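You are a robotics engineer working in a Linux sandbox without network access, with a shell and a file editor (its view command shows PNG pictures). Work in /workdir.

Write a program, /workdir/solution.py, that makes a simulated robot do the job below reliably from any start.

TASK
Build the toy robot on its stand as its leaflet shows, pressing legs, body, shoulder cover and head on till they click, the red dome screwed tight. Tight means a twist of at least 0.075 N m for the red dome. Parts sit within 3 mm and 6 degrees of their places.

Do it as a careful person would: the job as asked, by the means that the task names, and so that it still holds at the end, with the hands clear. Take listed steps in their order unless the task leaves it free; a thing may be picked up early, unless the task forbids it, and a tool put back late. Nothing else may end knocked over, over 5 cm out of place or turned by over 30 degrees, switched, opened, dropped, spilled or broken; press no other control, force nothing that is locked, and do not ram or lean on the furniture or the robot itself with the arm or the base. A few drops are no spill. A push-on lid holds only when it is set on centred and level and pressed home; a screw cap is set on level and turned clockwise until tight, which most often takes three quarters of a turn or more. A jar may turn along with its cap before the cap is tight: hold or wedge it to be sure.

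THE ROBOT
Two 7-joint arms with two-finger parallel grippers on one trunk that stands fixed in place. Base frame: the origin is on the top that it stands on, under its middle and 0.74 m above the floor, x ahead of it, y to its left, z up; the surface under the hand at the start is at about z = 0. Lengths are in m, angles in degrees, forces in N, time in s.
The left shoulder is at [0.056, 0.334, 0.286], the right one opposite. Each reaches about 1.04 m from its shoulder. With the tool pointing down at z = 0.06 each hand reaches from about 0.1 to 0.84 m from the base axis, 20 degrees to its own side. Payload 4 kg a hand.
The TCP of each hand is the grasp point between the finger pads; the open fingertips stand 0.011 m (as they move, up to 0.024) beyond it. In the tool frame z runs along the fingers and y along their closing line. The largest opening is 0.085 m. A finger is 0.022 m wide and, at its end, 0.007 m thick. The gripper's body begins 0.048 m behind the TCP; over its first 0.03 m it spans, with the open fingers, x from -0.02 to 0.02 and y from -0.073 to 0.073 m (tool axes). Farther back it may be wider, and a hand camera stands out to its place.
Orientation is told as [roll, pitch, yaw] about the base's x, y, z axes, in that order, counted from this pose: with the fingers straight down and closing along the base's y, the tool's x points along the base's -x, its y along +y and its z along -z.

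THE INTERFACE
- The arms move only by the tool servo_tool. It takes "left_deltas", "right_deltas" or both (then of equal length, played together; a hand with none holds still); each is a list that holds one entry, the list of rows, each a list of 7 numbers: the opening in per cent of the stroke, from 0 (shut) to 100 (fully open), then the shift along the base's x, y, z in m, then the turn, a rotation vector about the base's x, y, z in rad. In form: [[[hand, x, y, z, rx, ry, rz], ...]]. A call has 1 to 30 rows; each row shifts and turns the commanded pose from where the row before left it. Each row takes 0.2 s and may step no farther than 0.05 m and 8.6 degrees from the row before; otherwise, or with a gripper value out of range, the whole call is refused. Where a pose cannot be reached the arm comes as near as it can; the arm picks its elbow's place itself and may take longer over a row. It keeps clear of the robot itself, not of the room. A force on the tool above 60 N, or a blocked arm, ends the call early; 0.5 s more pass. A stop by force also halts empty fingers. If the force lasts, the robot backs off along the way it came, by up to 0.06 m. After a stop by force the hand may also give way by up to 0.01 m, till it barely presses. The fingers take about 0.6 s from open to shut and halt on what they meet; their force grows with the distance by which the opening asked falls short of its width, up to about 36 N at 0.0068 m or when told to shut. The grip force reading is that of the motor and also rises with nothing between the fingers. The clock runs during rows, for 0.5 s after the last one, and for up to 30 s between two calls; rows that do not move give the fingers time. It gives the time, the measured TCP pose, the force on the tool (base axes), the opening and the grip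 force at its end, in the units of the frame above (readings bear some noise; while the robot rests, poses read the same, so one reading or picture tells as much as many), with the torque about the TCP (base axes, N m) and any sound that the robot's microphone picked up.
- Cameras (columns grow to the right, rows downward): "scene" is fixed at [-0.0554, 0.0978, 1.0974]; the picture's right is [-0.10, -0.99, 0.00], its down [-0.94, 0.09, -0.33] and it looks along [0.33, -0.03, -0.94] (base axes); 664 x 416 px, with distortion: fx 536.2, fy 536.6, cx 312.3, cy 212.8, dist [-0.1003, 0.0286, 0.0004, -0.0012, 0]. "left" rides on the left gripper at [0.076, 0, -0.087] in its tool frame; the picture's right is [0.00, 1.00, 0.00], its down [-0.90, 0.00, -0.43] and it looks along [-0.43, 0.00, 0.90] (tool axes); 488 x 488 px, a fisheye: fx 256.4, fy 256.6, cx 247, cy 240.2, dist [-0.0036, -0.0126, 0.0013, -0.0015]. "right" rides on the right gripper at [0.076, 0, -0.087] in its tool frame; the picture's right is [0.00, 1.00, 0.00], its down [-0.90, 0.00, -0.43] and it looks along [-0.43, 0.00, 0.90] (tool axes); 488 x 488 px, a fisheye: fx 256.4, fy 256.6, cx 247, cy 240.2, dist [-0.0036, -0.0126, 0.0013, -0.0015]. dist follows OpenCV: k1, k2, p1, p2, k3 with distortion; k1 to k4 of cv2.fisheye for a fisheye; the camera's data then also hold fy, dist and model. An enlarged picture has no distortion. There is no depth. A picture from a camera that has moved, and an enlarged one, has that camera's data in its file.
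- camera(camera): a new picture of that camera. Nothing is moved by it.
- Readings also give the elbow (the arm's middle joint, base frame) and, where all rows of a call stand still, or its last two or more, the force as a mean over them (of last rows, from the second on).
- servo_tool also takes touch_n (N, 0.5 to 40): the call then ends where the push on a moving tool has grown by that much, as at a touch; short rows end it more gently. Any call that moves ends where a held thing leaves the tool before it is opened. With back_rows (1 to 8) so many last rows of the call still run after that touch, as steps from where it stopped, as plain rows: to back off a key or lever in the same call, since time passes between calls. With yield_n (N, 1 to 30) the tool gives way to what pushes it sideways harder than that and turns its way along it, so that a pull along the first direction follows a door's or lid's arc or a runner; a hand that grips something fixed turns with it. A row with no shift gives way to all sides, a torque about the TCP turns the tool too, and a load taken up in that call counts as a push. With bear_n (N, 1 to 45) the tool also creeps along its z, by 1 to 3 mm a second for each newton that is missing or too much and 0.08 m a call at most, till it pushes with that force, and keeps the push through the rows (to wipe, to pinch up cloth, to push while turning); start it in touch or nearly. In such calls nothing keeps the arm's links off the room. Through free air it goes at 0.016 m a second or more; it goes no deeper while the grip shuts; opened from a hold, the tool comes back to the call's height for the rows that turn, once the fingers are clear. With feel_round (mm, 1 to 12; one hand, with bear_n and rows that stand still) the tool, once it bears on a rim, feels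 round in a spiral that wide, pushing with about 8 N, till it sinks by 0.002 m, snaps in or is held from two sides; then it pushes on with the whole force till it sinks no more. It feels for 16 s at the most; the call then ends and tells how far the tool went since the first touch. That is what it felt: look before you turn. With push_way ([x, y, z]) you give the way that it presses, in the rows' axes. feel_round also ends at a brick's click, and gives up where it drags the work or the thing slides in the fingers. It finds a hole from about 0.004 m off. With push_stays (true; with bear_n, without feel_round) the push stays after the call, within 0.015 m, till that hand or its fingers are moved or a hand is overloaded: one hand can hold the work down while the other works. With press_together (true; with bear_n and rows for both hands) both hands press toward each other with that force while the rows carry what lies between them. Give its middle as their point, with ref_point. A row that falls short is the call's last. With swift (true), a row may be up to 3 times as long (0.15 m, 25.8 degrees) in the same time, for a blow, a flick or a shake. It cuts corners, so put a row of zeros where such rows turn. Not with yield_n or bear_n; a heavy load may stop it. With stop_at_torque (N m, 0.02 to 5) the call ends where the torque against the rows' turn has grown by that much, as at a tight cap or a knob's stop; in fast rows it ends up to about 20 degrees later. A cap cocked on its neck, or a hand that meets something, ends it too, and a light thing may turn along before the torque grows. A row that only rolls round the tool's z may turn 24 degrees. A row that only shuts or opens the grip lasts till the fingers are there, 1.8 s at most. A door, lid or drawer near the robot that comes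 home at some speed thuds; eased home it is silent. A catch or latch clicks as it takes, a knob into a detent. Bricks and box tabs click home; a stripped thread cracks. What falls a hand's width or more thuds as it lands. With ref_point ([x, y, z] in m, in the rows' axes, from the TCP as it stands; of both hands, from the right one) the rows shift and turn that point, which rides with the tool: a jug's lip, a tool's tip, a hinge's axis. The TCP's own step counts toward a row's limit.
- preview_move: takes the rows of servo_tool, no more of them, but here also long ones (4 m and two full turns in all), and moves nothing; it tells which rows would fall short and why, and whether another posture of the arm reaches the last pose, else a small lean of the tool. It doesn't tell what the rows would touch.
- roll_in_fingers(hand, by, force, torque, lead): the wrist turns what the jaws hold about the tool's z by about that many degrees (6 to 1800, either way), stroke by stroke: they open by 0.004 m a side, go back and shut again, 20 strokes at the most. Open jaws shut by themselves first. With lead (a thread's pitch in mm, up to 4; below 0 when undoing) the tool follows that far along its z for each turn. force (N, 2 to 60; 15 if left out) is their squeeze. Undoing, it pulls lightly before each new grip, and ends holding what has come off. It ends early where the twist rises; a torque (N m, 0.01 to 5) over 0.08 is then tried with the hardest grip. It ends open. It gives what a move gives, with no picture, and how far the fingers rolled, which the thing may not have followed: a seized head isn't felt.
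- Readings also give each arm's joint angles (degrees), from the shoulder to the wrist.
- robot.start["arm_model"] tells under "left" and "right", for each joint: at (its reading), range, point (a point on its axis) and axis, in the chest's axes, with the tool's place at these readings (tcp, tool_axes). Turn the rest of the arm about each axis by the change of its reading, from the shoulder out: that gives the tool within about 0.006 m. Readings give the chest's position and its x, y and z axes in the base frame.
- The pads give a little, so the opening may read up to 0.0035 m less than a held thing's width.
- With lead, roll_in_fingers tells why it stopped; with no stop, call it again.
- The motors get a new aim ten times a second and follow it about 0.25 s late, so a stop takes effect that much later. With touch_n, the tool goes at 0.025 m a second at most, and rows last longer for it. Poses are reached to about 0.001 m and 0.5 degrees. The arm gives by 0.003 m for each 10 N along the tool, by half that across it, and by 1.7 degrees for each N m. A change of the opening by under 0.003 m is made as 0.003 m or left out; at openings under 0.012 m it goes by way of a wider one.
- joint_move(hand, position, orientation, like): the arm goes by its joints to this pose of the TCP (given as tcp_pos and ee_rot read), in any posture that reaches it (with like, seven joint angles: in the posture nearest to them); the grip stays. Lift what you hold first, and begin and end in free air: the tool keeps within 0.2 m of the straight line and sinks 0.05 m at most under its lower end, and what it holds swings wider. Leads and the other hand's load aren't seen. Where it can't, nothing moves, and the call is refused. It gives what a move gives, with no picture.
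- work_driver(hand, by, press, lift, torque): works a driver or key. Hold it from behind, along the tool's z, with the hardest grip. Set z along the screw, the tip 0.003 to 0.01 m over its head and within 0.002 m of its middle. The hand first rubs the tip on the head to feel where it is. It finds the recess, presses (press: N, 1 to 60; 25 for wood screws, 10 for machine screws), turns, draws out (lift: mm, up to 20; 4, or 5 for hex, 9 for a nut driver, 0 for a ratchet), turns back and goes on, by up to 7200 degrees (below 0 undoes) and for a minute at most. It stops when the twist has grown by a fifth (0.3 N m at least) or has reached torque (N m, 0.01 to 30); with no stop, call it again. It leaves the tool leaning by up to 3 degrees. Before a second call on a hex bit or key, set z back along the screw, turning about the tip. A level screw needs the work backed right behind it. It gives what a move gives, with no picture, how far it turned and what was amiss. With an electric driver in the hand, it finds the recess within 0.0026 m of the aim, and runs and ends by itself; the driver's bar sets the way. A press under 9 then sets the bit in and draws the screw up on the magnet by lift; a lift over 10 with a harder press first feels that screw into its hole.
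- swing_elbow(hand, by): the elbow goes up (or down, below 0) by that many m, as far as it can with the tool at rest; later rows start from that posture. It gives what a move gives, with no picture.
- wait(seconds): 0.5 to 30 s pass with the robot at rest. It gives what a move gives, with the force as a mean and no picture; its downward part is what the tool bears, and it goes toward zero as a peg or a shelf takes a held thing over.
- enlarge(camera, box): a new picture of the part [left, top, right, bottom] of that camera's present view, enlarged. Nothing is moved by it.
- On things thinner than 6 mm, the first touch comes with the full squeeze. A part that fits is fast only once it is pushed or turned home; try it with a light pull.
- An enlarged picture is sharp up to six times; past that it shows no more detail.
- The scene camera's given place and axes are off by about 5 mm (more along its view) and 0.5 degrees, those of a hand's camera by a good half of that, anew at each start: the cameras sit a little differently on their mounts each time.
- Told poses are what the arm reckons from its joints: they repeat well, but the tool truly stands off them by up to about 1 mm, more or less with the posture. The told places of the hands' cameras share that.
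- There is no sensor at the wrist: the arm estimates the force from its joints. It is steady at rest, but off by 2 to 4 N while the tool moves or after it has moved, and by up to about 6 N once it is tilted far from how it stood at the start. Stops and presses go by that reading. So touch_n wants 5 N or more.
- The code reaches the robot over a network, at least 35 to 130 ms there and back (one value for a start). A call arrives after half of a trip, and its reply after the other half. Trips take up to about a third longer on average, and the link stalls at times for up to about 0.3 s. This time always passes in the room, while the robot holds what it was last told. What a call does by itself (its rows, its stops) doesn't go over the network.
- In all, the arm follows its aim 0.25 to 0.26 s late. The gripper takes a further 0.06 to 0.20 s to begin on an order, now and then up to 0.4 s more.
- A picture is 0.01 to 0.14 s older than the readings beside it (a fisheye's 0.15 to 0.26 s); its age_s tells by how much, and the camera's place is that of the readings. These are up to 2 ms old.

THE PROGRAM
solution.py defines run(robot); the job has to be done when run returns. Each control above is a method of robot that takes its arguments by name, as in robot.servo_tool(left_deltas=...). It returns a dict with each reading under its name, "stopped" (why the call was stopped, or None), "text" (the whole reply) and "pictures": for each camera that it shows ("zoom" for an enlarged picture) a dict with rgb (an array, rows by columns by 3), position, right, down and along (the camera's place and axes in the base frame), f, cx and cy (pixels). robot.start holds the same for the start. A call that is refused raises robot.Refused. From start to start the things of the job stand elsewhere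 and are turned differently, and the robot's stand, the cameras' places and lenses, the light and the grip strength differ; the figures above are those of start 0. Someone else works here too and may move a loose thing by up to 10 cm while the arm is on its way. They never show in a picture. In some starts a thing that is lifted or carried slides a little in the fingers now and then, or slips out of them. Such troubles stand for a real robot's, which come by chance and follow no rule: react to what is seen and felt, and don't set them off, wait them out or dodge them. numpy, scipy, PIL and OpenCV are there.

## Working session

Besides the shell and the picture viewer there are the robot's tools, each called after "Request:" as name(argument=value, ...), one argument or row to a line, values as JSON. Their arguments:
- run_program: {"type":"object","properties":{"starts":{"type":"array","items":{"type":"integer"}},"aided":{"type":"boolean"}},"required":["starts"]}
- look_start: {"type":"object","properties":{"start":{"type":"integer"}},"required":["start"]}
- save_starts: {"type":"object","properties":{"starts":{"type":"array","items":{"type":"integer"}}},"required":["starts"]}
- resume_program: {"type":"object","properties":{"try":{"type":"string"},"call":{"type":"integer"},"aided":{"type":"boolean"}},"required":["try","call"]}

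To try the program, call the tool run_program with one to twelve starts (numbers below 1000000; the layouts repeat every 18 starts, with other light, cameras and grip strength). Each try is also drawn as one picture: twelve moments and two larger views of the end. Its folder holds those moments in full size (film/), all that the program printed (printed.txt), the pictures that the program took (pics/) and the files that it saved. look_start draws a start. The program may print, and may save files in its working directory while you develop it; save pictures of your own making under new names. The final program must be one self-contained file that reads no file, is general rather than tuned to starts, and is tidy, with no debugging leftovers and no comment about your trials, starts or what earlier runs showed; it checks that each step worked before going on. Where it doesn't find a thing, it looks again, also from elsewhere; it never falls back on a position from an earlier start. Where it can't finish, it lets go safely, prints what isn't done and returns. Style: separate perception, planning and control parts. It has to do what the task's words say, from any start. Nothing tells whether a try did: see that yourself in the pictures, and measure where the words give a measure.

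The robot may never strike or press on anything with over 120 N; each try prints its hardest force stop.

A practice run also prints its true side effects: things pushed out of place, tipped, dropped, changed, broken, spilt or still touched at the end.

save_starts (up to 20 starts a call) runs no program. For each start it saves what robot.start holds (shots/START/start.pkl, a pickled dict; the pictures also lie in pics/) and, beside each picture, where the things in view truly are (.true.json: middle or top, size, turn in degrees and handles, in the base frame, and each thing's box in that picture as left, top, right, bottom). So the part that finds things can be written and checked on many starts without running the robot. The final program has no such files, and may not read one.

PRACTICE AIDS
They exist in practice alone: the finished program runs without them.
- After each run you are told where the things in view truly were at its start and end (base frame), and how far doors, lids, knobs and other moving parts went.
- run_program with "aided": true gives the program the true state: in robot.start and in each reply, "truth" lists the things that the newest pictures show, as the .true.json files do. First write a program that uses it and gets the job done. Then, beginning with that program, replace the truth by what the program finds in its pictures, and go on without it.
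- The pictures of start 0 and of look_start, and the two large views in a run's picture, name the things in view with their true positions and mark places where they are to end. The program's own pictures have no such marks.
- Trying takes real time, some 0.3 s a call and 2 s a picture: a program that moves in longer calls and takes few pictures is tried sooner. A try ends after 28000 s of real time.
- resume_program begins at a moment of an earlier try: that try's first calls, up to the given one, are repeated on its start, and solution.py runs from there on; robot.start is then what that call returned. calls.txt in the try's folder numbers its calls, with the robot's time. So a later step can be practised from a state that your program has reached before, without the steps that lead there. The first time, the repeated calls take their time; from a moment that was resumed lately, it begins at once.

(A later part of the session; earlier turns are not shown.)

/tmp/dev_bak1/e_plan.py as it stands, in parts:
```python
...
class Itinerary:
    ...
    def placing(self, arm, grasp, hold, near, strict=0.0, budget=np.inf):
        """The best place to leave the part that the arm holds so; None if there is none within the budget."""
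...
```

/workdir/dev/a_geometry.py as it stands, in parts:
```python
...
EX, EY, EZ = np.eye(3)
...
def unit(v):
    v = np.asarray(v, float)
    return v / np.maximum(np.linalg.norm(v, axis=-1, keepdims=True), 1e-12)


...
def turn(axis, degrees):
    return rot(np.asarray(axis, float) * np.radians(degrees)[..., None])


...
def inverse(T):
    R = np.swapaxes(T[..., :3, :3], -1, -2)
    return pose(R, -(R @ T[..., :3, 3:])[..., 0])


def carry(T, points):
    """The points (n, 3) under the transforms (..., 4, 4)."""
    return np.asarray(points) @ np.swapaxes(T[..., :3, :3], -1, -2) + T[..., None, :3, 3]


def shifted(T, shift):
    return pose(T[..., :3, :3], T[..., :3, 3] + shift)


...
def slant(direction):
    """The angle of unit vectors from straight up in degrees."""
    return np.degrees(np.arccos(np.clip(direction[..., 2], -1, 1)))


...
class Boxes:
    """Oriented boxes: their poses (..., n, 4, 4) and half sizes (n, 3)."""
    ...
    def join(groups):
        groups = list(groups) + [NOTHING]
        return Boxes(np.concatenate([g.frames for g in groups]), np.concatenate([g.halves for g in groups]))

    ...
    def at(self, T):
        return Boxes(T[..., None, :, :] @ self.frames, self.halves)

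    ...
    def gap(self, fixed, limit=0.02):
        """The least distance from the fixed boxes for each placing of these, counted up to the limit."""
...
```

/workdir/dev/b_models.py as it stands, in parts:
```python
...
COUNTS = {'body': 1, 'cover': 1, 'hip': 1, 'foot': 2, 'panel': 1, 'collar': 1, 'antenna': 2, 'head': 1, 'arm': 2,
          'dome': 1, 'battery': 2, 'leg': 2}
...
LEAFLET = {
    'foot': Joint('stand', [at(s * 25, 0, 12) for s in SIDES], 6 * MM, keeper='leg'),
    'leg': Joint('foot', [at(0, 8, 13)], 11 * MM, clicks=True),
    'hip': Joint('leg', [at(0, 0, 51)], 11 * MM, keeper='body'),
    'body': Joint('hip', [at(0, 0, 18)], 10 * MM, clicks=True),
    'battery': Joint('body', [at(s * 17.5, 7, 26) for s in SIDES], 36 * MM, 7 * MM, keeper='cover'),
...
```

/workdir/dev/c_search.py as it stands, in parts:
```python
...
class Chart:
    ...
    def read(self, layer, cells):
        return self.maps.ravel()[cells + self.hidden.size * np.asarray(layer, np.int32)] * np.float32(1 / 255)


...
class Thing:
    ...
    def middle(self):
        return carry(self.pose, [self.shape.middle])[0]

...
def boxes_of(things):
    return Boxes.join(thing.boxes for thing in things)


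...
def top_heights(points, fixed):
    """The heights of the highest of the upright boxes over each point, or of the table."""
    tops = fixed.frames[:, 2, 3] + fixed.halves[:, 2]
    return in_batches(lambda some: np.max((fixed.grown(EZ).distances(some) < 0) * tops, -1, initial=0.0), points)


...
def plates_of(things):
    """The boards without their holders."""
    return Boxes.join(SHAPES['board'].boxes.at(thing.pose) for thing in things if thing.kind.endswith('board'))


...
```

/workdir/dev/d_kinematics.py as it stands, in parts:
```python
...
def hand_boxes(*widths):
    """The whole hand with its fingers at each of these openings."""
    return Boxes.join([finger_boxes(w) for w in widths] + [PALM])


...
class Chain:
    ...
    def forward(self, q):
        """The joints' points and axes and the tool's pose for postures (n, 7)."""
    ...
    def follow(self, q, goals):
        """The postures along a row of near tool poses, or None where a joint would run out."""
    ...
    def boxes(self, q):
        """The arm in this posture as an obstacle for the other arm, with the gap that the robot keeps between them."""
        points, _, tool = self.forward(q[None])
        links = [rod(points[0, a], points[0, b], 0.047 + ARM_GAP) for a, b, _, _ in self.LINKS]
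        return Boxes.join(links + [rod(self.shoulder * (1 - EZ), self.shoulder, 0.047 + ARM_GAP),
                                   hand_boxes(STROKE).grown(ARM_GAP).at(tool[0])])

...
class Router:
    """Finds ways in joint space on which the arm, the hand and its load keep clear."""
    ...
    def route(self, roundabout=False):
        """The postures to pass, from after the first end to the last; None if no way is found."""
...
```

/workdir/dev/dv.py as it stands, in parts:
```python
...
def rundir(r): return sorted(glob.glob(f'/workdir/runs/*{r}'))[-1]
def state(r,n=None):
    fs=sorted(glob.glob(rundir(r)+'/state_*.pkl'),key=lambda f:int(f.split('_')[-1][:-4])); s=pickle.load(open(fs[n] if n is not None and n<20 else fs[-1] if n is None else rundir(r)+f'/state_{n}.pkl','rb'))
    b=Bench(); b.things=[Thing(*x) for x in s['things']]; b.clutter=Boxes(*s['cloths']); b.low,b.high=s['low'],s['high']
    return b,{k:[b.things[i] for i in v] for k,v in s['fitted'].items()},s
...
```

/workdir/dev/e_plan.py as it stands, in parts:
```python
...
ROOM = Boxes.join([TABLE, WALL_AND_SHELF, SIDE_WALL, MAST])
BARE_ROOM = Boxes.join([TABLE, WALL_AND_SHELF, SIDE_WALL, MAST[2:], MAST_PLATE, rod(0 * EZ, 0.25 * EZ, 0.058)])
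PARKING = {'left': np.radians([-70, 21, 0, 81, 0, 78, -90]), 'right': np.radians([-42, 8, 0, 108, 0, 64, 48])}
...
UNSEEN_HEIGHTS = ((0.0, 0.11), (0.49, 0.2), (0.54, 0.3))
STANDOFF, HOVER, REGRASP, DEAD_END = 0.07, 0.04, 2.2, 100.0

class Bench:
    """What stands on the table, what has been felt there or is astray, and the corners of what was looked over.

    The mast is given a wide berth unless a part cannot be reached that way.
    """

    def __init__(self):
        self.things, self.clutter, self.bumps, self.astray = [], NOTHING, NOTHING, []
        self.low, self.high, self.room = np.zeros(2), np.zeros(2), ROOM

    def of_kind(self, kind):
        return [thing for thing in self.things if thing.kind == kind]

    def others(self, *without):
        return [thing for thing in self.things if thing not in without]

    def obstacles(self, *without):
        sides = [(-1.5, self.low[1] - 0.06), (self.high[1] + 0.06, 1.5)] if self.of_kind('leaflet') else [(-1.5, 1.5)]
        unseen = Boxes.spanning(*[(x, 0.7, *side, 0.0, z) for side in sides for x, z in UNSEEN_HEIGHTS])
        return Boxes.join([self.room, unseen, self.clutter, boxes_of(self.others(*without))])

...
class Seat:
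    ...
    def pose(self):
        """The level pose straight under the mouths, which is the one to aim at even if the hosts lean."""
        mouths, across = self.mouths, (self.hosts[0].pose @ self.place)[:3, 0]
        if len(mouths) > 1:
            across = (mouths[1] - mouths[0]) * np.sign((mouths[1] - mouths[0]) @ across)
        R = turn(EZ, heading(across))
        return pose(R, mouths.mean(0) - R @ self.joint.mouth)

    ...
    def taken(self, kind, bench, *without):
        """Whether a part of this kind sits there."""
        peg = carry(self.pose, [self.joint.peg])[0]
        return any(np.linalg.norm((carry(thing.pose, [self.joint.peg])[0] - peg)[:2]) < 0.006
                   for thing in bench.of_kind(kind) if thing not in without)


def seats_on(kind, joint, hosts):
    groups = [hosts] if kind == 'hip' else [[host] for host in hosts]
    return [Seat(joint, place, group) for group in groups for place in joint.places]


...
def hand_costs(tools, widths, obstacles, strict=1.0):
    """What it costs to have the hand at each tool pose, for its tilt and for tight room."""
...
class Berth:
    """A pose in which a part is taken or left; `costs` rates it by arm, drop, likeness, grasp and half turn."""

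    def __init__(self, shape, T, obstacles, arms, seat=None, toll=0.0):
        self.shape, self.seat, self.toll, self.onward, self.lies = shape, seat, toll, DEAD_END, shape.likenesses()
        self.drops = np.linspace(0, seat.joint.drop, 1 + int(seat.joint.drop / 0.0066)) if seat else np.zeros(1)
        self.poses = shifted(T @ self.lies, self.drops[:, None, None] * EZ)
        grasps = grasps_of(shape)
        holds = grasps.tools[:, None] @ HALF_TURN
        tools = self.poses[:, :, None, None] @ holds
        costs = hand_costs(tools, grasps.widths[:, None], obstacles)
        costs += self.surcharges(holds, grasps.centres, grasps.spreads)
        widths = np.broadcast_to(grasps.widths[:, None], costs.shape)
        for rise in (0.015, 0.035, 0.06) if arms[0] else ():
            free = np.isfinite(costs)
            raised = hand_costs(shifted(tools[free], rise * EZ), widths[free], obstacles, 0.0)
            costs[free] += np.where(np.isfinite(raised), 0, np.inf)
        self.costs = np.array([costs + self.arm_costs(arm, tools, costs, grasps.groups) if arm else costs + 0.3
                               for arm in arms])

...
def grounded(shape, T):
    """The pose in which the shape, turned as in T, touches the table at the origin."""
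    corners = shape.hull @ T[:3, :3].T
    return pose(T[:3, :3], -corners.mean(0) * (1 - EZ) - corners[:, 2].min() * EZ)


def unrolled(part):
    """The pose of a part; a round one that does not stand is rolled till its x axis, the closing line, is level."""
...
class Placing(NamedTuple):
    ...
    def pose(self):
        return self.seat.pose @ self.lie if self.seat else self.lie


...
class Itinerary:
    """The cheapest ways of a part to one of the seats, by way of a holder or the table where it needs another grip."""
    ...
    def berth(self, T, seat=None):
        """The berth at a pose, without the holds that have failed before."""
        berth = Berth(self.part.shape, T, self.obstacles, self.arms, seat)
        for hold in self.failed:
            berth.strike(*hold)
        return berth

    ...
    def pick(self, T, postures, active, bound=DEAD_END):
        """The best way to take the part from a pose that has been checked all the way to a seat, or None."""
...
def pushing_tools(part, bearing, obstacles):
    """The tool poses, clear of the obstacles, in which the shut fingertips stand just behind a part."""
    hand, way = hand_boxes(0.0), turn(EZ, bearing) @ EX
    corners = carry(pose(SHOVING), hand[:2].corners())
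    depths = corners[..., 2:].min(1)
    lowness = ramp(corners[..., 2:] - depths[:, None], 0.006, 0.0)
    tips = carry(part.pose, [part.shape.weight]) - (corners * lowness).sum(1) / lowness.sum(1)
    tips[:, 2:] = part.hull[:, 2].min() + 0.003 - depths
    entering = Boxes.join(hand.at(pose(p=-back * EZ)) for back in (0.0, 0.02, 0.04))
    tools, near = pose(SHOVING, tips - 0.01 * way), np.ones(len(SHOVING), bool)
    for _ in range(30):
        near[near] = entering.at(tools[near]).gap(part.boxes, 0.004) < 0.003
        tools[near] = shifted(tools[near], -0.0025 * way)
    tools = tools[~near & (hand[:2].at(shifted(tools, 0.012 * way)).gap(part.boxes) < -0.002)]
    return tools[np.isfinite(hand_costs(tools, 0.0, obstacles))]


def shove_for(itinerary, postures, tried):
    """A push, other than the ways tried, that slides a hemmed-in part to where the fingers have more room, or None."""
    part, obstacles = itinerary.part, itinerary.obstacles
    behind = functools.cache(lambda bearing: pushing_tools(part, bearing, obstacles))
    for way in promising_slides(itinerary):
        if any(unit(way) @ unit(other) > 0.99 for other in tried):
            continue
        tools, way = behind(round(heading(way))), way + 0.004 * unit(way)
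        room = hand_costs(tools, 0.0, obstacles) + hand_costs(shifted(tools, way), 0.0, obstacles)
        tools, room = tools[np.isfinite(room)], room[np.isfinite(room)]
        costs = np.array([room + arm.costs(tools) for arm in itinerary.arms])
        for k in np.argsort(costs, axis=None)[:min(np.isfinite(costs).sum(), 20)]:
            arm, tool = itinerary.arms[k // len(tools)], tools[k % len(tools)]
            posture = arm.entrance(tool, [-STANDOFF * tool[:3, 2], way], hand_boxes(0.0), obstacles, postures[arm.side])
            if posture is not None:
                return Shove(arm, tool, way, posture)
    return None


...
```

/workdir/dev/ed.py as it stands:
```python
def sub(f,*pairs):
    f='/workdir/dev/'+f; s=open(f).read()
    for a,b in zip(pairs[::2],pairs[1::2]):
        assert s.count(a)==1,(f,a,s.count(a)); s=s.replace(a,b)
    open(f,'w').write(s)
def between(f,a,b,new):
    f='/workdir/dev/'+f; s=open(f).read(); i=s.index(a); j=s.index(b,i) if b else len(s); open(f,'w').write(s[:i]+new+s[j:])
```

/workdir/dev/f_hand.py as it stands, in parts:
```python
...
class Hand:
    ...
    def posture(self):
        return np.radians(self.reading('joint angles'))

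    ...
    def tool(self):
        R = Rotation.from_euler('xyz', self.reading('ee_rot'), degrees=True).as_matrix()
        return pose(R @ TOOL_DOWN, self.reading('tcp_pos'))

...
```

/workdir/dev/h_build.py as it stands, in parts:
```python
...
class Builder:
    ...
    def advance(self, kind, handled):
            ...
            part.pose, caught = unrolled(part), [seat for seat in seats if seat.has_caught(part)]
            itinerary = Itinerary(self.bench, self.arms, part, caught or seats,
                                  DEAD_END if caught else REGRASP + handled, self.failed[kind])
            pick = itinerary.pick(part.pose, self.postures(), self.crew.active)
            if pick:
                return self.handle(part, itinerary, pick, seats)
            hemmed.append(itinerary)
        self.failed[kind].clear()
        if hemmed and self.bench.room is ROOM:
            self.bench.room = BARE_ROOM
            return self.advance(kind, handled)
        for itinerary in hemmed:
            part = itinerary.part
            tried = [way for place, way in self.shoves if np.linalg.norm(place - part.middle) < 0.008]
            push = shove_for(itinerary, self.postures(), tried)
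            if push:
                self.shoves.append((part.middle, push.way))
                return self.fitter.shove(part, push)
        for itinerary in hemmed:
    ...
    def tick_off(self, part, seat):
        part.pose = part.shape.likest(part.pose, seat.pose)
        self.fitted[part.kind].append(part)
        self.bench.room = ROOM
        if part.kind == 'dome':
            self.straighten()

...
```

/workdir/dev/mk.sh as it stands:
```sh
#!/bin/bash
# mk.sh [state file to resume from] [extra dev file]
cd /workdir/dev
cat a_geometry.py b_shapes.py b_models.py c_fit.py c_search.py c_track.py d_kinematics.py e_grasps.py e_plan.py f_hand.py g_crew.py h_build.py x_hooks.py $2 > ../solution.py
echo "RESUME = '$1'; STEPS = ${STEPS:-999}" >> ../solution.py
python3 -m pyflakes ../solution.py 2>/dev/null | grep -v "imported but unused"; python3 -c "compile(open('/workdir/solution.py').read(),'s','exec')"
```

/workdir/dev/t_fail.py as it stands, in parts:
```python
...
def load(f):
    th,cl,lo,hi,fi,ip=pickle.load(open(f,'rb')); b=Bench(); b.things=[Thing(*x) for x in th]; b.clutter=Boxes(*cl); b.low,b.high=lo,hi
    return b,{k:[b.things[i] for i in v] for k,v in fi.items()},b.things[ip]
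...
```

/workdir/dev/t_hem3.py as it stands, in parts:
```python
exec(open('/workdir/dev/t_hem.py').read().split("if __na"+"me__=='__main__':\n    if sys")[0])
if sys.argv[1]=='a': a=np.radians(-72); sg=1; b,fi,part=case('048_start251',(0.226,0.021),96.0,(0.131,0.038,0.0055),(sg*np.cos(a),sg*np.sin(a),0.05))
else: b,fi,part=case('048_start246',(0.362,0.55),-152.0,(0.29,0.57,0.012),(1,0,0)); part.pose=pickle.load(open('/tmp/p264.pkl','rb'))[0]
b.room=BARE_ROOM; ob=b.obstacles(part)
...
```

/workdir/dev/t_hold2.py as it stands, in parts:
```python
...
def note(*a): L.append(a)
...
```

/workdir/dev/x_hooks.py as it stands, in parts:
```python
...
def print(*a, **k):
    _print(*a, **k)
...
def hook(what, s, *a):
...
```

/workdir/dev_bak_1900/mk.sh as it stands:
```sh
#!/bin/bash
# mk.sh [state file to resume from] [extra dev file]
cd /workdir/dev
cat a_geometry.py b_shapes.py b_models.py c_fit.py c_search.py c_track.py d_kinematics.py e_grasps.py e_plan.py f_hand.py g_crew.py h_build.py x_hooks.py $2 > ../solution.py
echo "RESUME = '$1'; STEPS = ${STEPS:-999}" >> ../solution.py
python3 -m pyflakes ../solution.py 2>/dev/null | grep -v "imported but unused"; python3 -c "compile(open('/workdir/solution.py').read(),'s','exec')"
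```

```bash
cd /workdir/dev; cat > t_drop3.py <<'EOF'
exec(open('/workdir/dev/t_drop.py').read().split("if __na"+"me__")[0])
RUNS=[f'048_start{k}' for k in (246,247,248,249,250,251,252,253)]+[f'049_start{k}' for k in (256,257,258,260,262)]
@functools.cache
def table(r):
    out={}
    for f in glob.glob(rundir(r)+'/state_*.pkl'):
        n=int(f.split('_')[-1][:-4]); s=pickle.load(open(f,'rb')); und=[k for k in LEAFLET if len(s['fitted'][k])<COUNTS[k]]
        if und and n>=20: out.setdefault(und[0],[]).append(n)
    return out
def sample(seed,kinds):
    rng=np.random.default_rng(seed); kind=kinds[seed%len(kinds)]
    while True:
        r=rng.choice(RUNS)
        if kind not in table(r): continue
        n=int(rng.choice(sorted(table(r)[kind]))); b,fi,s=state(r,n)
        part=[t for t in b.of_kind(kind) if t not in fi[kind]][0]; st=fi['stand'][0]
        rests,m=(np.array(c) for c in zip(*part.shape.rests)); odds=np.minimum(m,45)**3*((rests[:,2,2]>-0.99)|bool(part.shape.turns)|(kind=='collar'))
        for _ in range(200):
            p=np.r_[st.middle[:2]+rng.normal(size=2)*0.075,0]
            T=pose(turn(EZ,rng.uniform(0,360)),p)@grounded(part.shape,rests[rng.choice(len(rests),p=odds/odds.sum())])
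            fl=Boxes.join([plates_of(b.things),st.boxes[:1]]); h=top_heights(carry(T,part.shape.hull),fl); hc=top_heights(carry(T,[part.shape.weight]),fl)[0]
            if hc<h.max() or not 0.0<p[0]<0.55: continue
            T=shifted(T,hc*EZ)
            if part.shape.boxes.at(shifted(T,0.001*EZ)).gap(Boxes.join([boxes_of(b.others(part)),b.clutter,BARE_ROOM[1:],arms[0].chain.column,arms[1].chain.column]),0.01)<0: continue
            part.pose=T; return r,n,b,fi,part
def solve(b,fi,part):
    kind=part.kind; joint=LEAFLET[kind]; msg=''; part.pose=unrolled(part)
    seats=[x for x in seats_on(kind,joint,fi[joint.host]) if not x.taken(kind,b,part)]
    for k in range(6):
        it=Itinerary(b,arms,part,seats,REGRASP); pick=it.pick(part.pose,dict(PARKING),'left')
        if pick: return msg+'ok'
        if not k: b.room=BARE_ROOM; b.strict=0.3; msg+='bare '; continue
        push=shove_for(it,dict(PARKING),[])
        if not push: return msg+'FAIL'
        msg+=f'shove{np.linalg.norm(push.way)*1000:.0f} '; part.pose=shifted(part.pose,push.way-0.004*unit(push.way))
    return msg+'FAIL'
if __name__=='__main__':
    kinds=sys.argv[1].split(','); seeds=range(*map(int,sys.argv[2:])) if len(sys.argv)>3 else map(int,sys.argv[2].split(','))
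    for seed in seeds:
        r,n,b,fi,part=sample(seed,kinds); t0=time.time(); p0=part.middle; msg=solve(b,fi,part)
        print(seed,r[9:],n,part.kind,p0.round(3),'rel',((p0-fi['stand'][0].middle)@fi['stand'][0].pose[:3,:3]).round(3),f'tilt {slant(part.pose[:3,2]):.0f}',msg,f'{time.time()-t0:.0f}s',flush=True)
EOF
(timeout 240 python3 t_drop3.py antenna 0 40 > /tmp/a.txt 2>&1 &  timeout 240 python3 t_drop3.py battery,arm,panel,dome,cover,head,collar 0 70 > /tmp/b.txt 2>&1; wait); cat /tmp/a.txt; echo; grep -c . /tmp/b.txt;  grep -v "[0-9] ok" /tmp/b.txt
```

```text
0 260 1485 antenna [0.28 0.54 0.02] rel [0.   0.05 0.01] tilt 86 bare shove64 ok 37s
1 252 1888 antenna [0.32 0.13 0.02] rel [-0.03  0.06  0.01] tilt 86 ok 4s
2 258 1519 antenna [0.24 0.15 0.02] rel [ 0.07 -0.05  0.01] tilt 86 ok 4s
3 258 1519 antenna [0.09 0.11 0.01] rel [ 0.19  0.04 -0.  ] tilt 86 ok 2s
4 257 1651 antenna [0.26 0.44 0.01] rel [-0.06 -0.1   0.  ] tilt 86 bare shove64 ok 20s
5 256 1585 antenna [0.15 0.04 0.01] rel [ 0.05 -0.09 -0.  ] tilt 86 bare shove44 ok 17s
6 251 1498 antenna [0.22 0.1  0.02] rel [0.08 0.   0.01] tilt 86 bare shove44 ok 30s
7 262 1636 antenna [0.22 0.04 0.01] rel [ 0.   -0.07 -0.  ] tilt 86 ok 2s
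8 257 1593 antenna [0.12 0.45 0.01] rel [-0.14  0.01 -0.  ] tilt 86 bare shove64 shove44 shove24 shove24 shove24 FAIL 58s
9 251 1498 antenna [0.42 0.08 0.01] rel [ 0.04 -0.19 -0.01] tilt 86 ok 2s
10 258 1578 antenna [0.28 0.   0.01] rel [-0.02  0.07 -0.01] tilt 86 bare shove24 FAIL 14s
11 247 1444 antenna [0.39 0.14 0.01] rel [-0.09  0.1  -0.  ] tilt 86 ok 2s
12 253 1413 antenna [0.34 0.48 0.02] rel [0.05 0.04 0.01] tilt 86 ok 2s
13 260 1485 antenna [0.06 0.56 0.01] rel [-0.21  0.12 -0.  ] tilt 86 ok 2s
14 247 1503 antenna [0.38 0.05 0.01] rel [-0.    0.09 -0.  ] tilt 86 bare shove64 ok 24s
15 262 1636 antenna [ 0.35 -0.07  0.01] rel [0.1  0.07 0.  ] tilt 86 ok 3s
16 253 1473 antenna [0.28 0.56 0.02] rel [ 0.02 -0.05  0.01] tilt 86 ok 2s
17 257 1651 antenna [0.22 0.38 0.01] rel [-0.13 -0.11  0.01] tilt 86 ok 2s

31
```

```bash
cd /workdir/dev; python3 - <<'EOF'
exec(open('ed.py').read())
sub('e_plan.py','''    The mast is given a wide berth unless a part cannot be reached that way.
''','''    The hand keeps well clear of the mast and of all else unless a part is hemmed in.
''','''self.low, self.high, self.room = np.zeros(2), np.zeros(2), ROOM''','''self.low, self.high, self.hemmed = np.zeros(2), np.zeros(2), False''',
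'''Boxes.join([self.room, unseen,''','''Boxes.join([BARE_ROOM if self.hemmed else ROOM, unseen,''',
'''STANDOFF, HOVER, REGRASP, DEAD_END = 0.07, 0.04, 2.2, 100.0''','''STANDOFF, HOVER, REGRASP, DEAD_END, LENIENT = 0.07, 0.04, 2.2, 100.0, 0.25''',
'''seat=None, toll=0.0):''','''seat=None, toll=0.0, strict=1.0):''',
'''costs = hand_costs(tools, grasps.widths[:, None], obstacles)''','''costs = hand_costs(tools, grasps.widths[:, None], obstacles, strict)''',
'''        berth = Berth(self.part.shape, T, self.obstacles, self.arms, seat)
''','''        strict = LENIENT if self.bench.hemmed and not seat else 1.0
        berth = Berth(self.part.shape, T, self.obstacles, self.arms, seat, strict=strict)
''',
'''tools[np.isfinite(hand_costs(tools, 0.0, obstacles))]''','''tools[np.isfinite(hand_costs(tools, 0.0, obstacles, LENIENT))]''',
'''        room = hand_costs(tools, 0.0, obstacles) + hand_costs(shifted(tools, way), 0.0, obstacles)
''','''        room = sum(hand_costs(shifted(tools, share * way), 0.0, obstacles, LENIENT) for share in (0, 1))
''')
sub('h_build.py','''        if hemmed and self.bench.room is ROOM:
            self.bench.room = BARE_ROOM
''','''        if hemmed and not self.bench.hemmed:
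            self.bench.hemmed = True
''','''self.bench.room = ROOM''','''self.bench.hemmed = False''')
sub('t_hem.py','b.room=BARE_ROOM','b.hemmed=True'); sub('t_drop3.py','b.room=BARE_ROOM; b.strict=0.3','b.hemmed=True'); sub('t_hem3.py','b.room=BARE_ROOM','b.hemmed=True; part.pose=unrolled(part)')
EOF
cat > t_route.py <<'EOF'
exec(open('/workdir/dev/t_drop3.py').read().split("if __na"+"me__=='__main__':\n    kinds")[0])
for r in sys.argv[1].split(','):
  for kind,ns in sorted(table(r).items(),key=lambda kv:min(kv[1])):
   for n in sorted(ns)[:2]:
    b,fi,s=state(r,n); joint=LEAFLET[kind]; part=[t for t in b.of_kind(kind) if t not in fi[kind]][0]
    seats=[x for x in seats_on(kind,joint,fi[joint.host]) if not x.taken(kind,b,part)]
    it=Itinerary(b,arms,part,seats,REGRASP); pick=it.pick(part.pose,dict(PARKING),'left')
    if not pick: print(r,kind,'nopick'); continue
    arm=pick.arm; tool=pick.pose@pick.hold; t0=arm.chain.forward(pick.posture[None])[2][0]
    q=arm.chain.follow(pick.posture,[shifted(t0,k*(tool[:3,3]+STANDOFF*EZ-t0[:3,3])) for k in (0.3,0.6,1)])[-1]
    loaded=Boxes.join([hand_boxes(it.grasps.widths[pick.grasp]),part.shape.boxes.at(inverse(pick.hold))])
    t1=time.time(); way=(carrying_route if 'carrying_route' in globals() else lambda *a:Router(*a).route())(arm.chain,Boxes.join([it.obstacles,arm.partner]),loaded,[q,pick.placing.posture])
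    if not way: print(r,kind,'noway'); continue
    Q=np.concatenate([np.linspace(a,c,20) for a,c in zip([q]+way,way)]); P=arm.chain.forward(Q)[2][:,:3,3]; E=P[[0,-1]]
    print(r[9:],kind,len(way),f'dq {np.degrees(np.abs(np.diff([q]+way,axis=0)).max(1).sum()):.0f} len {np.linalg.norm(np.diff(P,axis=0),axis=1).sum():.2f}/{np.linalg.norm(E[1]-E[0]):.2f} x {P[:,0].min():.2f}..{P[:,0].max():.2f} ({E[:,0].min():.2f}..{E[:,0].max():.2f}) y {P[:,1].min()-E[:,1].min():.2f} +{P[:,1].max()-E[:,1].max():.2f} z {P[:,2].max():.2f} ({E[:,2].max():.2f}) {time.time()-t1:.1f}s',flush=True)
EOF
(timeout 200 python3 t_route.py 048_start254,048_start246,048_start247 > /tmp/a.txt 2>&1 &  (python3 t_hem.py a; python3 t_hem.py b; timeout 100 python3 t_drop3.py antenna 8,10,0,4) > /tmp/b.txt 2>&1; wait); cat /tmp/a.txt /tmp/b.txt
```

```text
254 foot 1 dq 38 len 0.23/0.22 x 0.19..0.33 (0.19..0.33) y 0.00 +0.00 z 0.11 (0.11) 0.0s
254 foot 2 dq 228 len 0.38/0.28 x 0.07..0.33 (0.09..0.33) y 0.00 +0.00 z 0.17 (0.11) 0.2s
254 leg 2 dq 113 len 0.37/0.13 x 0.30..0.34 (0.33..0.34) y 0.00 +0.01 z 0.26 (0.14) 0.1s
254 leg 3 dq 224 len 0.51/0.38 x 0.06..0.47 (0.09..0.47) y -0.00 +0.02 z 0.15 (0.10) 0.3s
254 hip 1 dq 56 len 0.23/0.23 x 0.33..0.45 (0.33..0.45) y 0.00 +0.00 z 0.15 (0.15) 0.0s
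254 body 1 dq 57 len 0.35/0.33 x 0.33..0.41 (0.33..0.40) y 0.00 +0.00 z 0.19 (0.19) 0.0s
254 battery 2 dq 37 len 0.31/0.25 x 0.24..0.34 (0.26..0.34) y 0.00 +0.00 z 0.26 (0.26) 0.1s
254 battery 2 dq 69 len 0.54/0.43 x 0.31..0.46 (0.34..0.46) y -0.00 +0.00 z 0.31 (0.26) 0.1s
254 panel 2 dq 182 len 0.46/0.12 x 0.17..0.24 (0.22..0.24) y -0.03 +0.00 z 0.25 (0.11) 0.2s
254 cover 2 dq 50 len 0.33/0.22 x 0.26..0.34 (0.26..0.34) y -0.00 +0.00 z 0.28 (0.25) 0.2s
254 arm 1 dq 234 len 0.13/0.12 x 0.13..0.24 (0.13..0.24) y 0.00 +0.00 z 0.11 (0.11) 0.0s
254 arm 2 dq 92 len 0.46/0.24 x 0.19..0.39 (0.19..0.39) y -0.01 +0.00 z 0.30 (0.17) 0.3s
254 collar 2 dq 140 len 0.38/0.26 x 0.32..0.35 (0.32..0.33) y 0.00 +0.00 z 0.27 (0.26) 0.2s
254 head 2 dq 101 len 0.46/0.33 x 0.19..0.34 (0.19..0.33) y -0.00 +0.00 z 0.32 (0.26) 0.2s
254 dome 2 dq 108 len 0.23/0.18 x 0.24..0.27 (0.26..0.27) y -0.00 +0.00 z 0.12 (0.11) 0.2s
254 dome 1 dq 34 len 0.05/0.05 x 0.24..0.27 (0.24..0.27) y 0.00 +0.00 z 0.10 (0.10) 0.0s
254 antenna 3 dq 87 len 0.44/0.28 x 0.31..0.41 (0.34..0.41) y 0.00 +0.00 z 0.38 (0.33) 0.3s
254 antenna 2 dq 89 len 0.40/0.28 x 0.30..0.39 (0.33..0.38) y 0.00 +0.00 z 0.38 (0.33) 0.2s
246 foot 1 dq 92 len 0.18/0.17 x 0.28..0.39 (0.28..0.39) y 0.00 +0.00 z 0.12 (0.12) 0.0s
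246 foot 2 dq 56 len 0.39/0.31 x 0.19..0.34 (0.19..0.34) y 0.00 +0.00 z 0.18 (0.12) 0.2s
246 leg 2 dq 113 len 0.47/0.37 x 0.11..0.46 (0.13..0.46) y 0.00 +0.00 z 0.12 (0.11) 0.2s
246 leg 2 dq 166 len 0.60/0.41 x 0.13..0.38 (0.13..0.38) y 0.00 +0.01 z 0.25 (0.12) 0.2s
246 hip 2 dq 74 len 0.22/0.17 x 0.35..0.39 (0.35..0.39) y 0.00 +0.00 z 0.16 (0.16) 0.2s
246 body 2 dq 99 len 0.47/0.32 x 0.13..0.45 (0.13..0.45) y -0.01 +0.00 z 0.25 (0.12) 0.3s
246 body 2 dq 117 len 0.56/0.47 x 0.11..0.37 (0.11..0.37) y 0.00 +0.00 z 0.18 (0.18) 0.2s
246 battery 2 dq 36 len 0.35/0.26 x 0.29..0.39 (0.29..0.39) y -0.00 +0.00 z 0.31 (0.26) 0.2s
246 battery 2 dq 49 len 0.36/0.32 x 0.36..0.46 (0.36..0.46) y 0.00 +0.00 z 0.26 (0.26) 0.1s
246 panel 1 dq 149 len 0.41/0.40 x 0.23..0.35 (0.23..0.35) y 0.00 +0.00 z 0.23 (0.23) 0.0s
246 cover 2 dq 87 len 0.52/0.25 x 0.20..0.37 (0.20..0.37) y -0.00 +0.01 z 0.38 (0.23) 0.2s
246 cover 2 dq 50 len 0.39/0.31 x 0.15..0.37 (0.15..0.37) y -0.00 +0.00 z 0.28 (0.23) 0.2s
246 arm 3 dq 258 len 0.97/0.57 x 0.16..0.46 (0.16..0.44) y -0.00 +0.02 z 0.31 (0.11) 0.9s
246 arm 4 dq 198 len 1.06/0.48 x 0.13..0.46 (0.18..0.42) y 0.00 +0.09 z 0.34 (0.17) 0.6s
246 collar 2 dq 61 len 0.47/0.35 x 0.22..0.37 (0.22..0.37) y 0.00 +0.00 z 0.32 (0.27) 0.2s
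246 head 2 dq 45 len 0.34/0.30 x 0.37..0.47 (0.37..0.47) y -0.00 +0.00 z 0.27 (0.27) 0.2s
246 dome 2 dq 112 len 0.47/0.40 x 0.28..0.39 (0.31..0.37) y -0.00 +0.00 z 0.30 (0.30) 0.3s
246 dome 1 dq 4 len 0.02/0.02 x 0.37..0.37 (0.37..0.37) y 0.00 +0.00 z 0.32 (0.32) 0.0s
246 antenna 3 dq 88 len 0.60/0.26 x 0.21..0.41 (0.39..0.41) y 0.00 +0.00 z 0.39 (0.33) 0.3s
246 antenna 2 dq 158 len 0.41/0.30 x 0.34..0.40 (0.34..0.38) y 0.00 +0.00 z 0.39 (0.33) 0.2s
247 foot 2 dq 208 len 0.32/0.24 x 0.22..0.29 (0.22..0.29) y 0.00 +0.00 z 0.17 (0.11) 0.2s
247 foot 2 dq 56 len 0.21/0.12 x 0.23..0.29 (0.26..0.29) y 0.00 +0.00 z 0.18 (0.12) 0.2s
247 leg 2 dq 52 len 0.39/0.32 x 0.31..0.42 (0.31..0.42) y -0.00 +0.00 z 0.13 (0.10) 0.3s
247 leg 2 dq 115 len 0.39/0.11 x 0.31..0.41 (0.31..0.41) y -0.01 +0.04 z 0.25 (0.12) 0.2s
247 hip 1 dq 21 len 0.16/0.16 x 0.29..0.40 (0.29..0.40) y 0.00 +0.00 z 0.16 (0.16) 0.0s
247 body 3 dq 228 len 0.63/0.43 x 0.17..0.47 (0.17..0.47) y 0.00 +0.00 z 0.27 (0.14) 0.5s
247 body 2 dq 54 len 0.24/0.17 x 0.15..0.29 (0.15..0.29) y -0.00 +0.00 z 0.24 (0.18) 0.2s
247 battery 2 dq 47 len 0.31/0.19 x 0.30..0.32 (0.30..0.31) y 0.00 +0.00 z 0.29 (0.26) 0.1s
247 battery 2 dq 63 len 0.46/0.35 x 0.30..0.39 (0.30..0.35) y -0.00 +0.00 z 0.32 (0.26) 0.2s
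247 panel 2 dq 137 len 0.67/0.42 x 0.20..0.31 (0.24..0.26) y -0.01 +0.00 z 0.37 (0.23) 0.3s
247 cover 2 dq 110 len 0.33/0.19 x 0.18..0.30 (0.24..0.30) y -0.01 +0.00 z 0.23 (0.23) 0.3s
247 arm 1 dq 226 len 0.20/0.19 x 0.14..0.30 (0.14..0.30) y 0.00 +0.00 z 0.11 (0.11) 0.0s
247 arm 2 dq 93 len 0.47/0.24 x 0.19..0.39 (0.19..0.39) y -0.01 +0.01 z 0.31 (0.17) 0.3s
247 collar 1 dq 176 len 0.36/0.36 x 0.29..0.46 (0.29..0.46) y 0.00 +0.00 z 0.26 (0.26) 0.0s
247 head 2 dq 154 len 0.57/0.42 x 0.29..0.36 (0.29..0.29) y 0.00 +0.00 z 0.27 (0.27) 0.3s
247 dome 1 dq 71 len 0.34/0.32 x 0.29..0.46 (0.29..0.46) y 0.00 +0.00 z 0.30 (0.30) 0.0s
247 dome 1 dq 4 len 0.02/0.02 x 0.29..0.29 (0.29..0.29) y -0.00 +0.00 z 0.32 (0.32) 0.0s
247 antenna 2 dq 109 len 0.43/0.30 x 0.27..0.42 (0.29..0.42) y 0.00 +0.00 z 0.38 (0.33) 0.2s
247 antenna 1 dq 59 len 0.31/0.30 x 0.29..0.38 (0.29..0.38) y 0.00 +0.00 z 0.33 (0.33) 0.0s
was [227.2  21.6   9.4] 95.79670501531217
269 shove24@40 ok tilt 3 26s [134.5  57.7   5.5]
was [227.2  21.6   9.4] 95.79670501531217
269 ok tilt 12 2s [131.   38.    5.5]
was [363.2 549.5  10. ] -152.2641932989776
264 -0.7543365632526515 shove24@25 FAIL (30 slides) 60s [270.2 535.   13.6]
was [363.2 549.5  10. ] -152.2641932989776
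264 2.2435778256832015 ok tilt 39 3s [259.9 546.1  16.6]
[0.3 0.1 0. ]
270 shove24@40 FAIL (22 slides) 46s [22.2 64.8  7. ]
8 257 1593 antenna [0.12 0.45 0.01] rel [-0.14  0.01 -0.  ] tilt 86 bare ok 4s
10 258 1578 antenna [0.28 0.   0.01] rel [-0.02  0.07 -0.01] tilt 86 bare shove24 FAIL 16s
0 260 1485 antenna [0.28 0.54 0.02] rel [0.   0.05 0.01] tilt 86 bare ok 5s
4 257 1651 antenna [0.26 0.44 0.01] rel [-0.06 -0.1   0.  ] tilt 86 bare shove64 ok 24s
```

```bash
cd /workdir/dev; grep -n "STEPS" x_hooks.py; grep -n "idle" *.py | grep -v "^t_"; grep -n "def unit" -A4 a_geometry.py; cat ../runs/051_start268/printed.txt | head; STEPS=6 ./mk.sh; tail -1 ../solution.py
```

```text
45:        if DEV['steps'] > STEPS: raise Setback('enough')
f_hand.py:40:        self.opening, self.load, self.hold, self.imprint, self.idle = STROKE, None, np.eye(4), None, np.zeros(3)
f_hand.py:97:        self.idle = self.reading('contact_force')
f_hand.py:122:            push = self.reading('contact_force') - self.idle
f_hand.py:127:                note('eased', (self.tool - lowest)[:3, 3] / MM, self.reading('contact_force'), self.idle)
26:def unit(v):
27-    v = np.asarray(v, float)
28-    return v / np.maximum(np.linalg.norm(v, axis=-1, keepdims=True), 1e-12)
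29-
30-
Setback: the leg is not where it should be
Setback: the leg is not where it should be
Setback: the leg is not where it should be
Setback: the leg is not where it should be
Setback: the leg is not where it should be
Setback: the leg is not where it should be
Setback: the leg is not where it should be
Setback: the leg is not where it should be
Setback: the leg is not where it should be
Given up: the hip could not be fitted
RESUME = ''; STEPS = 6
```

Request:
run_program(
  starts=[268],
  aided=true,
)

```text
start 268: the program ran to its end; ended at 790 s after 557 calls; force stops 0; side effects: none; picture: runs/053_start268/film.png
truly, at the start (base frame, m): robot stand middle [0.299, 0.517, 0.009], turned 171.0 degrees; robot foot middle [0.142, 0.648, 0.018], turned 54.0 degrees; robot foot middle [0.214, 0.744, 0.021], turned -72.0 degrees; robot hip block middle [0.387, 0.674, 0.023], turned 16.0 degrees; green battery middle [0.346, 0.735, 0.034], turned -156.0 degrees; green battery middle [0.414, 0.789, 0.025], turned 160.0 degrees; robot chest panel middle [0.107, 0.829, 0.009], turned -117.0 degrees; robot arm middle [0.172, 0.231, 0.017], turned -66.0 degrees; robot arm middle [0.285, 0.321, 0.02], turned 137.0 degrees; robot collar middle [0.136, 0.137, 0.005], turned -169.0 degrees; robot antenna middle [0.373, 0.323, 0.037], turned -91.0 degrees; robot antenna middle [0.337, 0.253, 0.037], turned -91.0 degrees; robot leg middle [0.313, 0.642, 0.02], turned -70.0 degrees; robot leg middle [0.274, 0.77, 0.02], turned 0.0 degrees; robot body middle [0.391, 0.901, 0.029], turned 153.0 degrees; robot shoulder cover middle [0.203, 0.36, 0.03], turned -61.0 degrees
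truly, at the end (base frame, m): robot stand middle [0.299, 0.517, 0.009], turned 171.0 degrees; robot foot middle [0.274, 0.521, 0.024], turned 171.0 degrees; robot foot middle [0.323, 0.513, 0.024], turned 171.0 degrees; robot hip block middle [0.387, 0.674, 0.023], turned 16.0 degrees; green battery middle [0.346, 0.735, 0.034], turned -156.0 degrees; green battery middle [0.414, 0.789, 0.025], turned 160.0 degrees; robot chest panel middle [0.107, 0.829, 0.009], turned -117.0 degrees; robot arm middle [0.172, 0.231, 0.017], turned -66.0 degrees; robot arm middle [0.285, 0.321, 0.02], turned 137.0 degrees; robot collar middle [0.136, 0.137, 0.005], turned -169.0 degrees; robot antenna middle [0.373, 0.323, 0.037], turned -91.0 degrees; robot antenna middle [0.337, 0.253, 0.037], turned -91.0 degrees; robot leg middle [0.273, 0.513, 0.056], turned -8.0 degrees; robot leg middle [0.322, 0.505, 0.056], turned -9.0 degrees; robot body middle [0.391, 0.901, 0.029], turned 153.0 degrees; robot shoulder cover middle [0.203, 0.36, 0.03], turned -61.0 degrees
Given up: enough
Not done: hip, body, battery, panel, cover, arm, collar, head, dome, antenna
END cpu 64 foot(0,-0,0 t0 y0) foot(1,0,0 t0 y0) leg(0,0,0 t0 y1) leg(0,0,0 t0 y0) hip(-62,-177,-67 t0 y25) body(-31,-399,-100 t106 y-18) battery(5,-238,-111 t0) battery(-54,-302,-120 t0) panel(238,-252,-120 t90 y-18) cover(70,162,-147 t0 y38) arm(25,294,-100 t98 y33) arm(38,188,-97 t92 y-34) collar(102,393,-176 t0) antenna(-82,172,-203 t0) antenna(-57,247,-203 t0)
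```

```bash
cd /workdir/dev; grep -n "press\|eased\|probe\|seated" ../runs/053_start268/log.txt | cut -c1-190 | tail -24
```

```text
19:[191 289s] probe [0.2 0.8] [0.74 0.93 5.24] entry 6.0 shown 0.69
23:[204 300s] probe [-0.2 -1. ] [ 0.24 -1.07  4.34] entry 6.0 shown 0.69
27:[217 311s] probe [-0.6  0.2] [0.24 0.53 5.54] entry 6.0 shown 0.69
37:[244 335s] probe [-0.2  1.4] [-0.2   1.68  5.07] entry 6.0 shown 0.69
41:[257 346s] probe [-0.8 -0.6] [-0.5  -0.72  4.57] entry 6.0 shown 0.69
45:[270 357s] probe [ 0.8 -0.2] [ 1.2  -0.32  4.67] entry 6.0 shown 0.69
49:[283 369s] probe [-0.2 -1.8] [ 0.4  -1.52 -0.73] entry 6.0 shown 0.69
50:[295 380s] seated foot 21 3 [ 0.02 -0.65 -0.35] [-0.23  0.35 -0.56] share 0.70 truth-est [-0.37 -1.76 -0.17] tilt 0 yaw 171.0
63:[339 452s] probe [-0. -0.] [-0.07 -0.06  0.96] entry 6.0 shown 0.72
64:[351 463s] seated foot 29 3 [-0.47 -0.22  0.48] [ 0.25  0.6  -0.51] share 0.70 truth-est [ 0.58 -2.02 -0.77] tilt 0 yaw 171.0
88:[436 597s] probe [-0. -0.] [-0.18  0.87  1.32] entry 11.0 shown 0.68
90:[437 599s] press 30.0 [ 0.6 -2.8 29.2] [ 0.11  0.81 -0.16]
91:[438 601s] eased [-0.2  0.1  0.2] [-1.4 -1.4 17.2] [-0.3 -2.3 -0.1]
92:[439 602s] eased [-0.3  0.1  0.3] [-1.9 -0.9  9.9] [-0.3 -2.3 -0.1]
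93:[440 603s] eased [-0.4  0.   0.4] [-1.8 -0.8  7.4] [-0.3 -2.3 -0.1]
94:[441 604s] eased [-0.5 -0.1  0.5] [-1.9 -0.5  4.9] [-0.3 -2.3 -0.1]
95:[453 615s] seated leg 42 3 [0.3  0.36 0.37] [0.06 0.55 0.43] share 0.78 truth-est [-1.32 -0.79 -0.63] tilt 0 yaw -8.0
119:[538 766s] probe [-0. -0.] [-0.07  0.12  1.46] entry 11.0 shown 0.67
121:[539 768s] press 30.0 [-1.4 -2.7 28.5] [ 0.21  0.45 -0.32]
122:[540 769s] eased [-0.1  0.1  0.2] [ 0.8 -1.9 16.4] [ 0.2 -2.1 -1.3]
123:[541 771s] eased [-0.2  0.   0.3] [ 0.4 -0.7  9.5] [ 0.2 -2.1 -1.3]
124:[542 772s] eased [-0.4 -0.3  0.4] [ 0.5 -0.4  4.8] [ 0.2 -2.1 -1.3]
125:[543 773s] eased [-0.4 -0.3  0.5] [ 0.  -1.   2.4] [ 0.2 -2.1 -1.3]
126:[555 784s] seated leg 55 3 [-0.27 -0.1   0.25] [ 0.12  0.17 -0.53] share 0.79 truth-est [-0.91 -1.02 -0.39] tilt 0 yaw -9.0
```

```bash
cd /workdir/dev; python3 final.py; cp ../solution.py ../final_v3.py; wc -l ../solution.py; python3 -m pyflakes ../solution.py; grep -c "note(\|hook(" ../solution.py
```

```text
ONCE ['_eye', '__getitem__']
2969 lines
2969 ../solution.py
0
python3.13: No module named pyflakes
```

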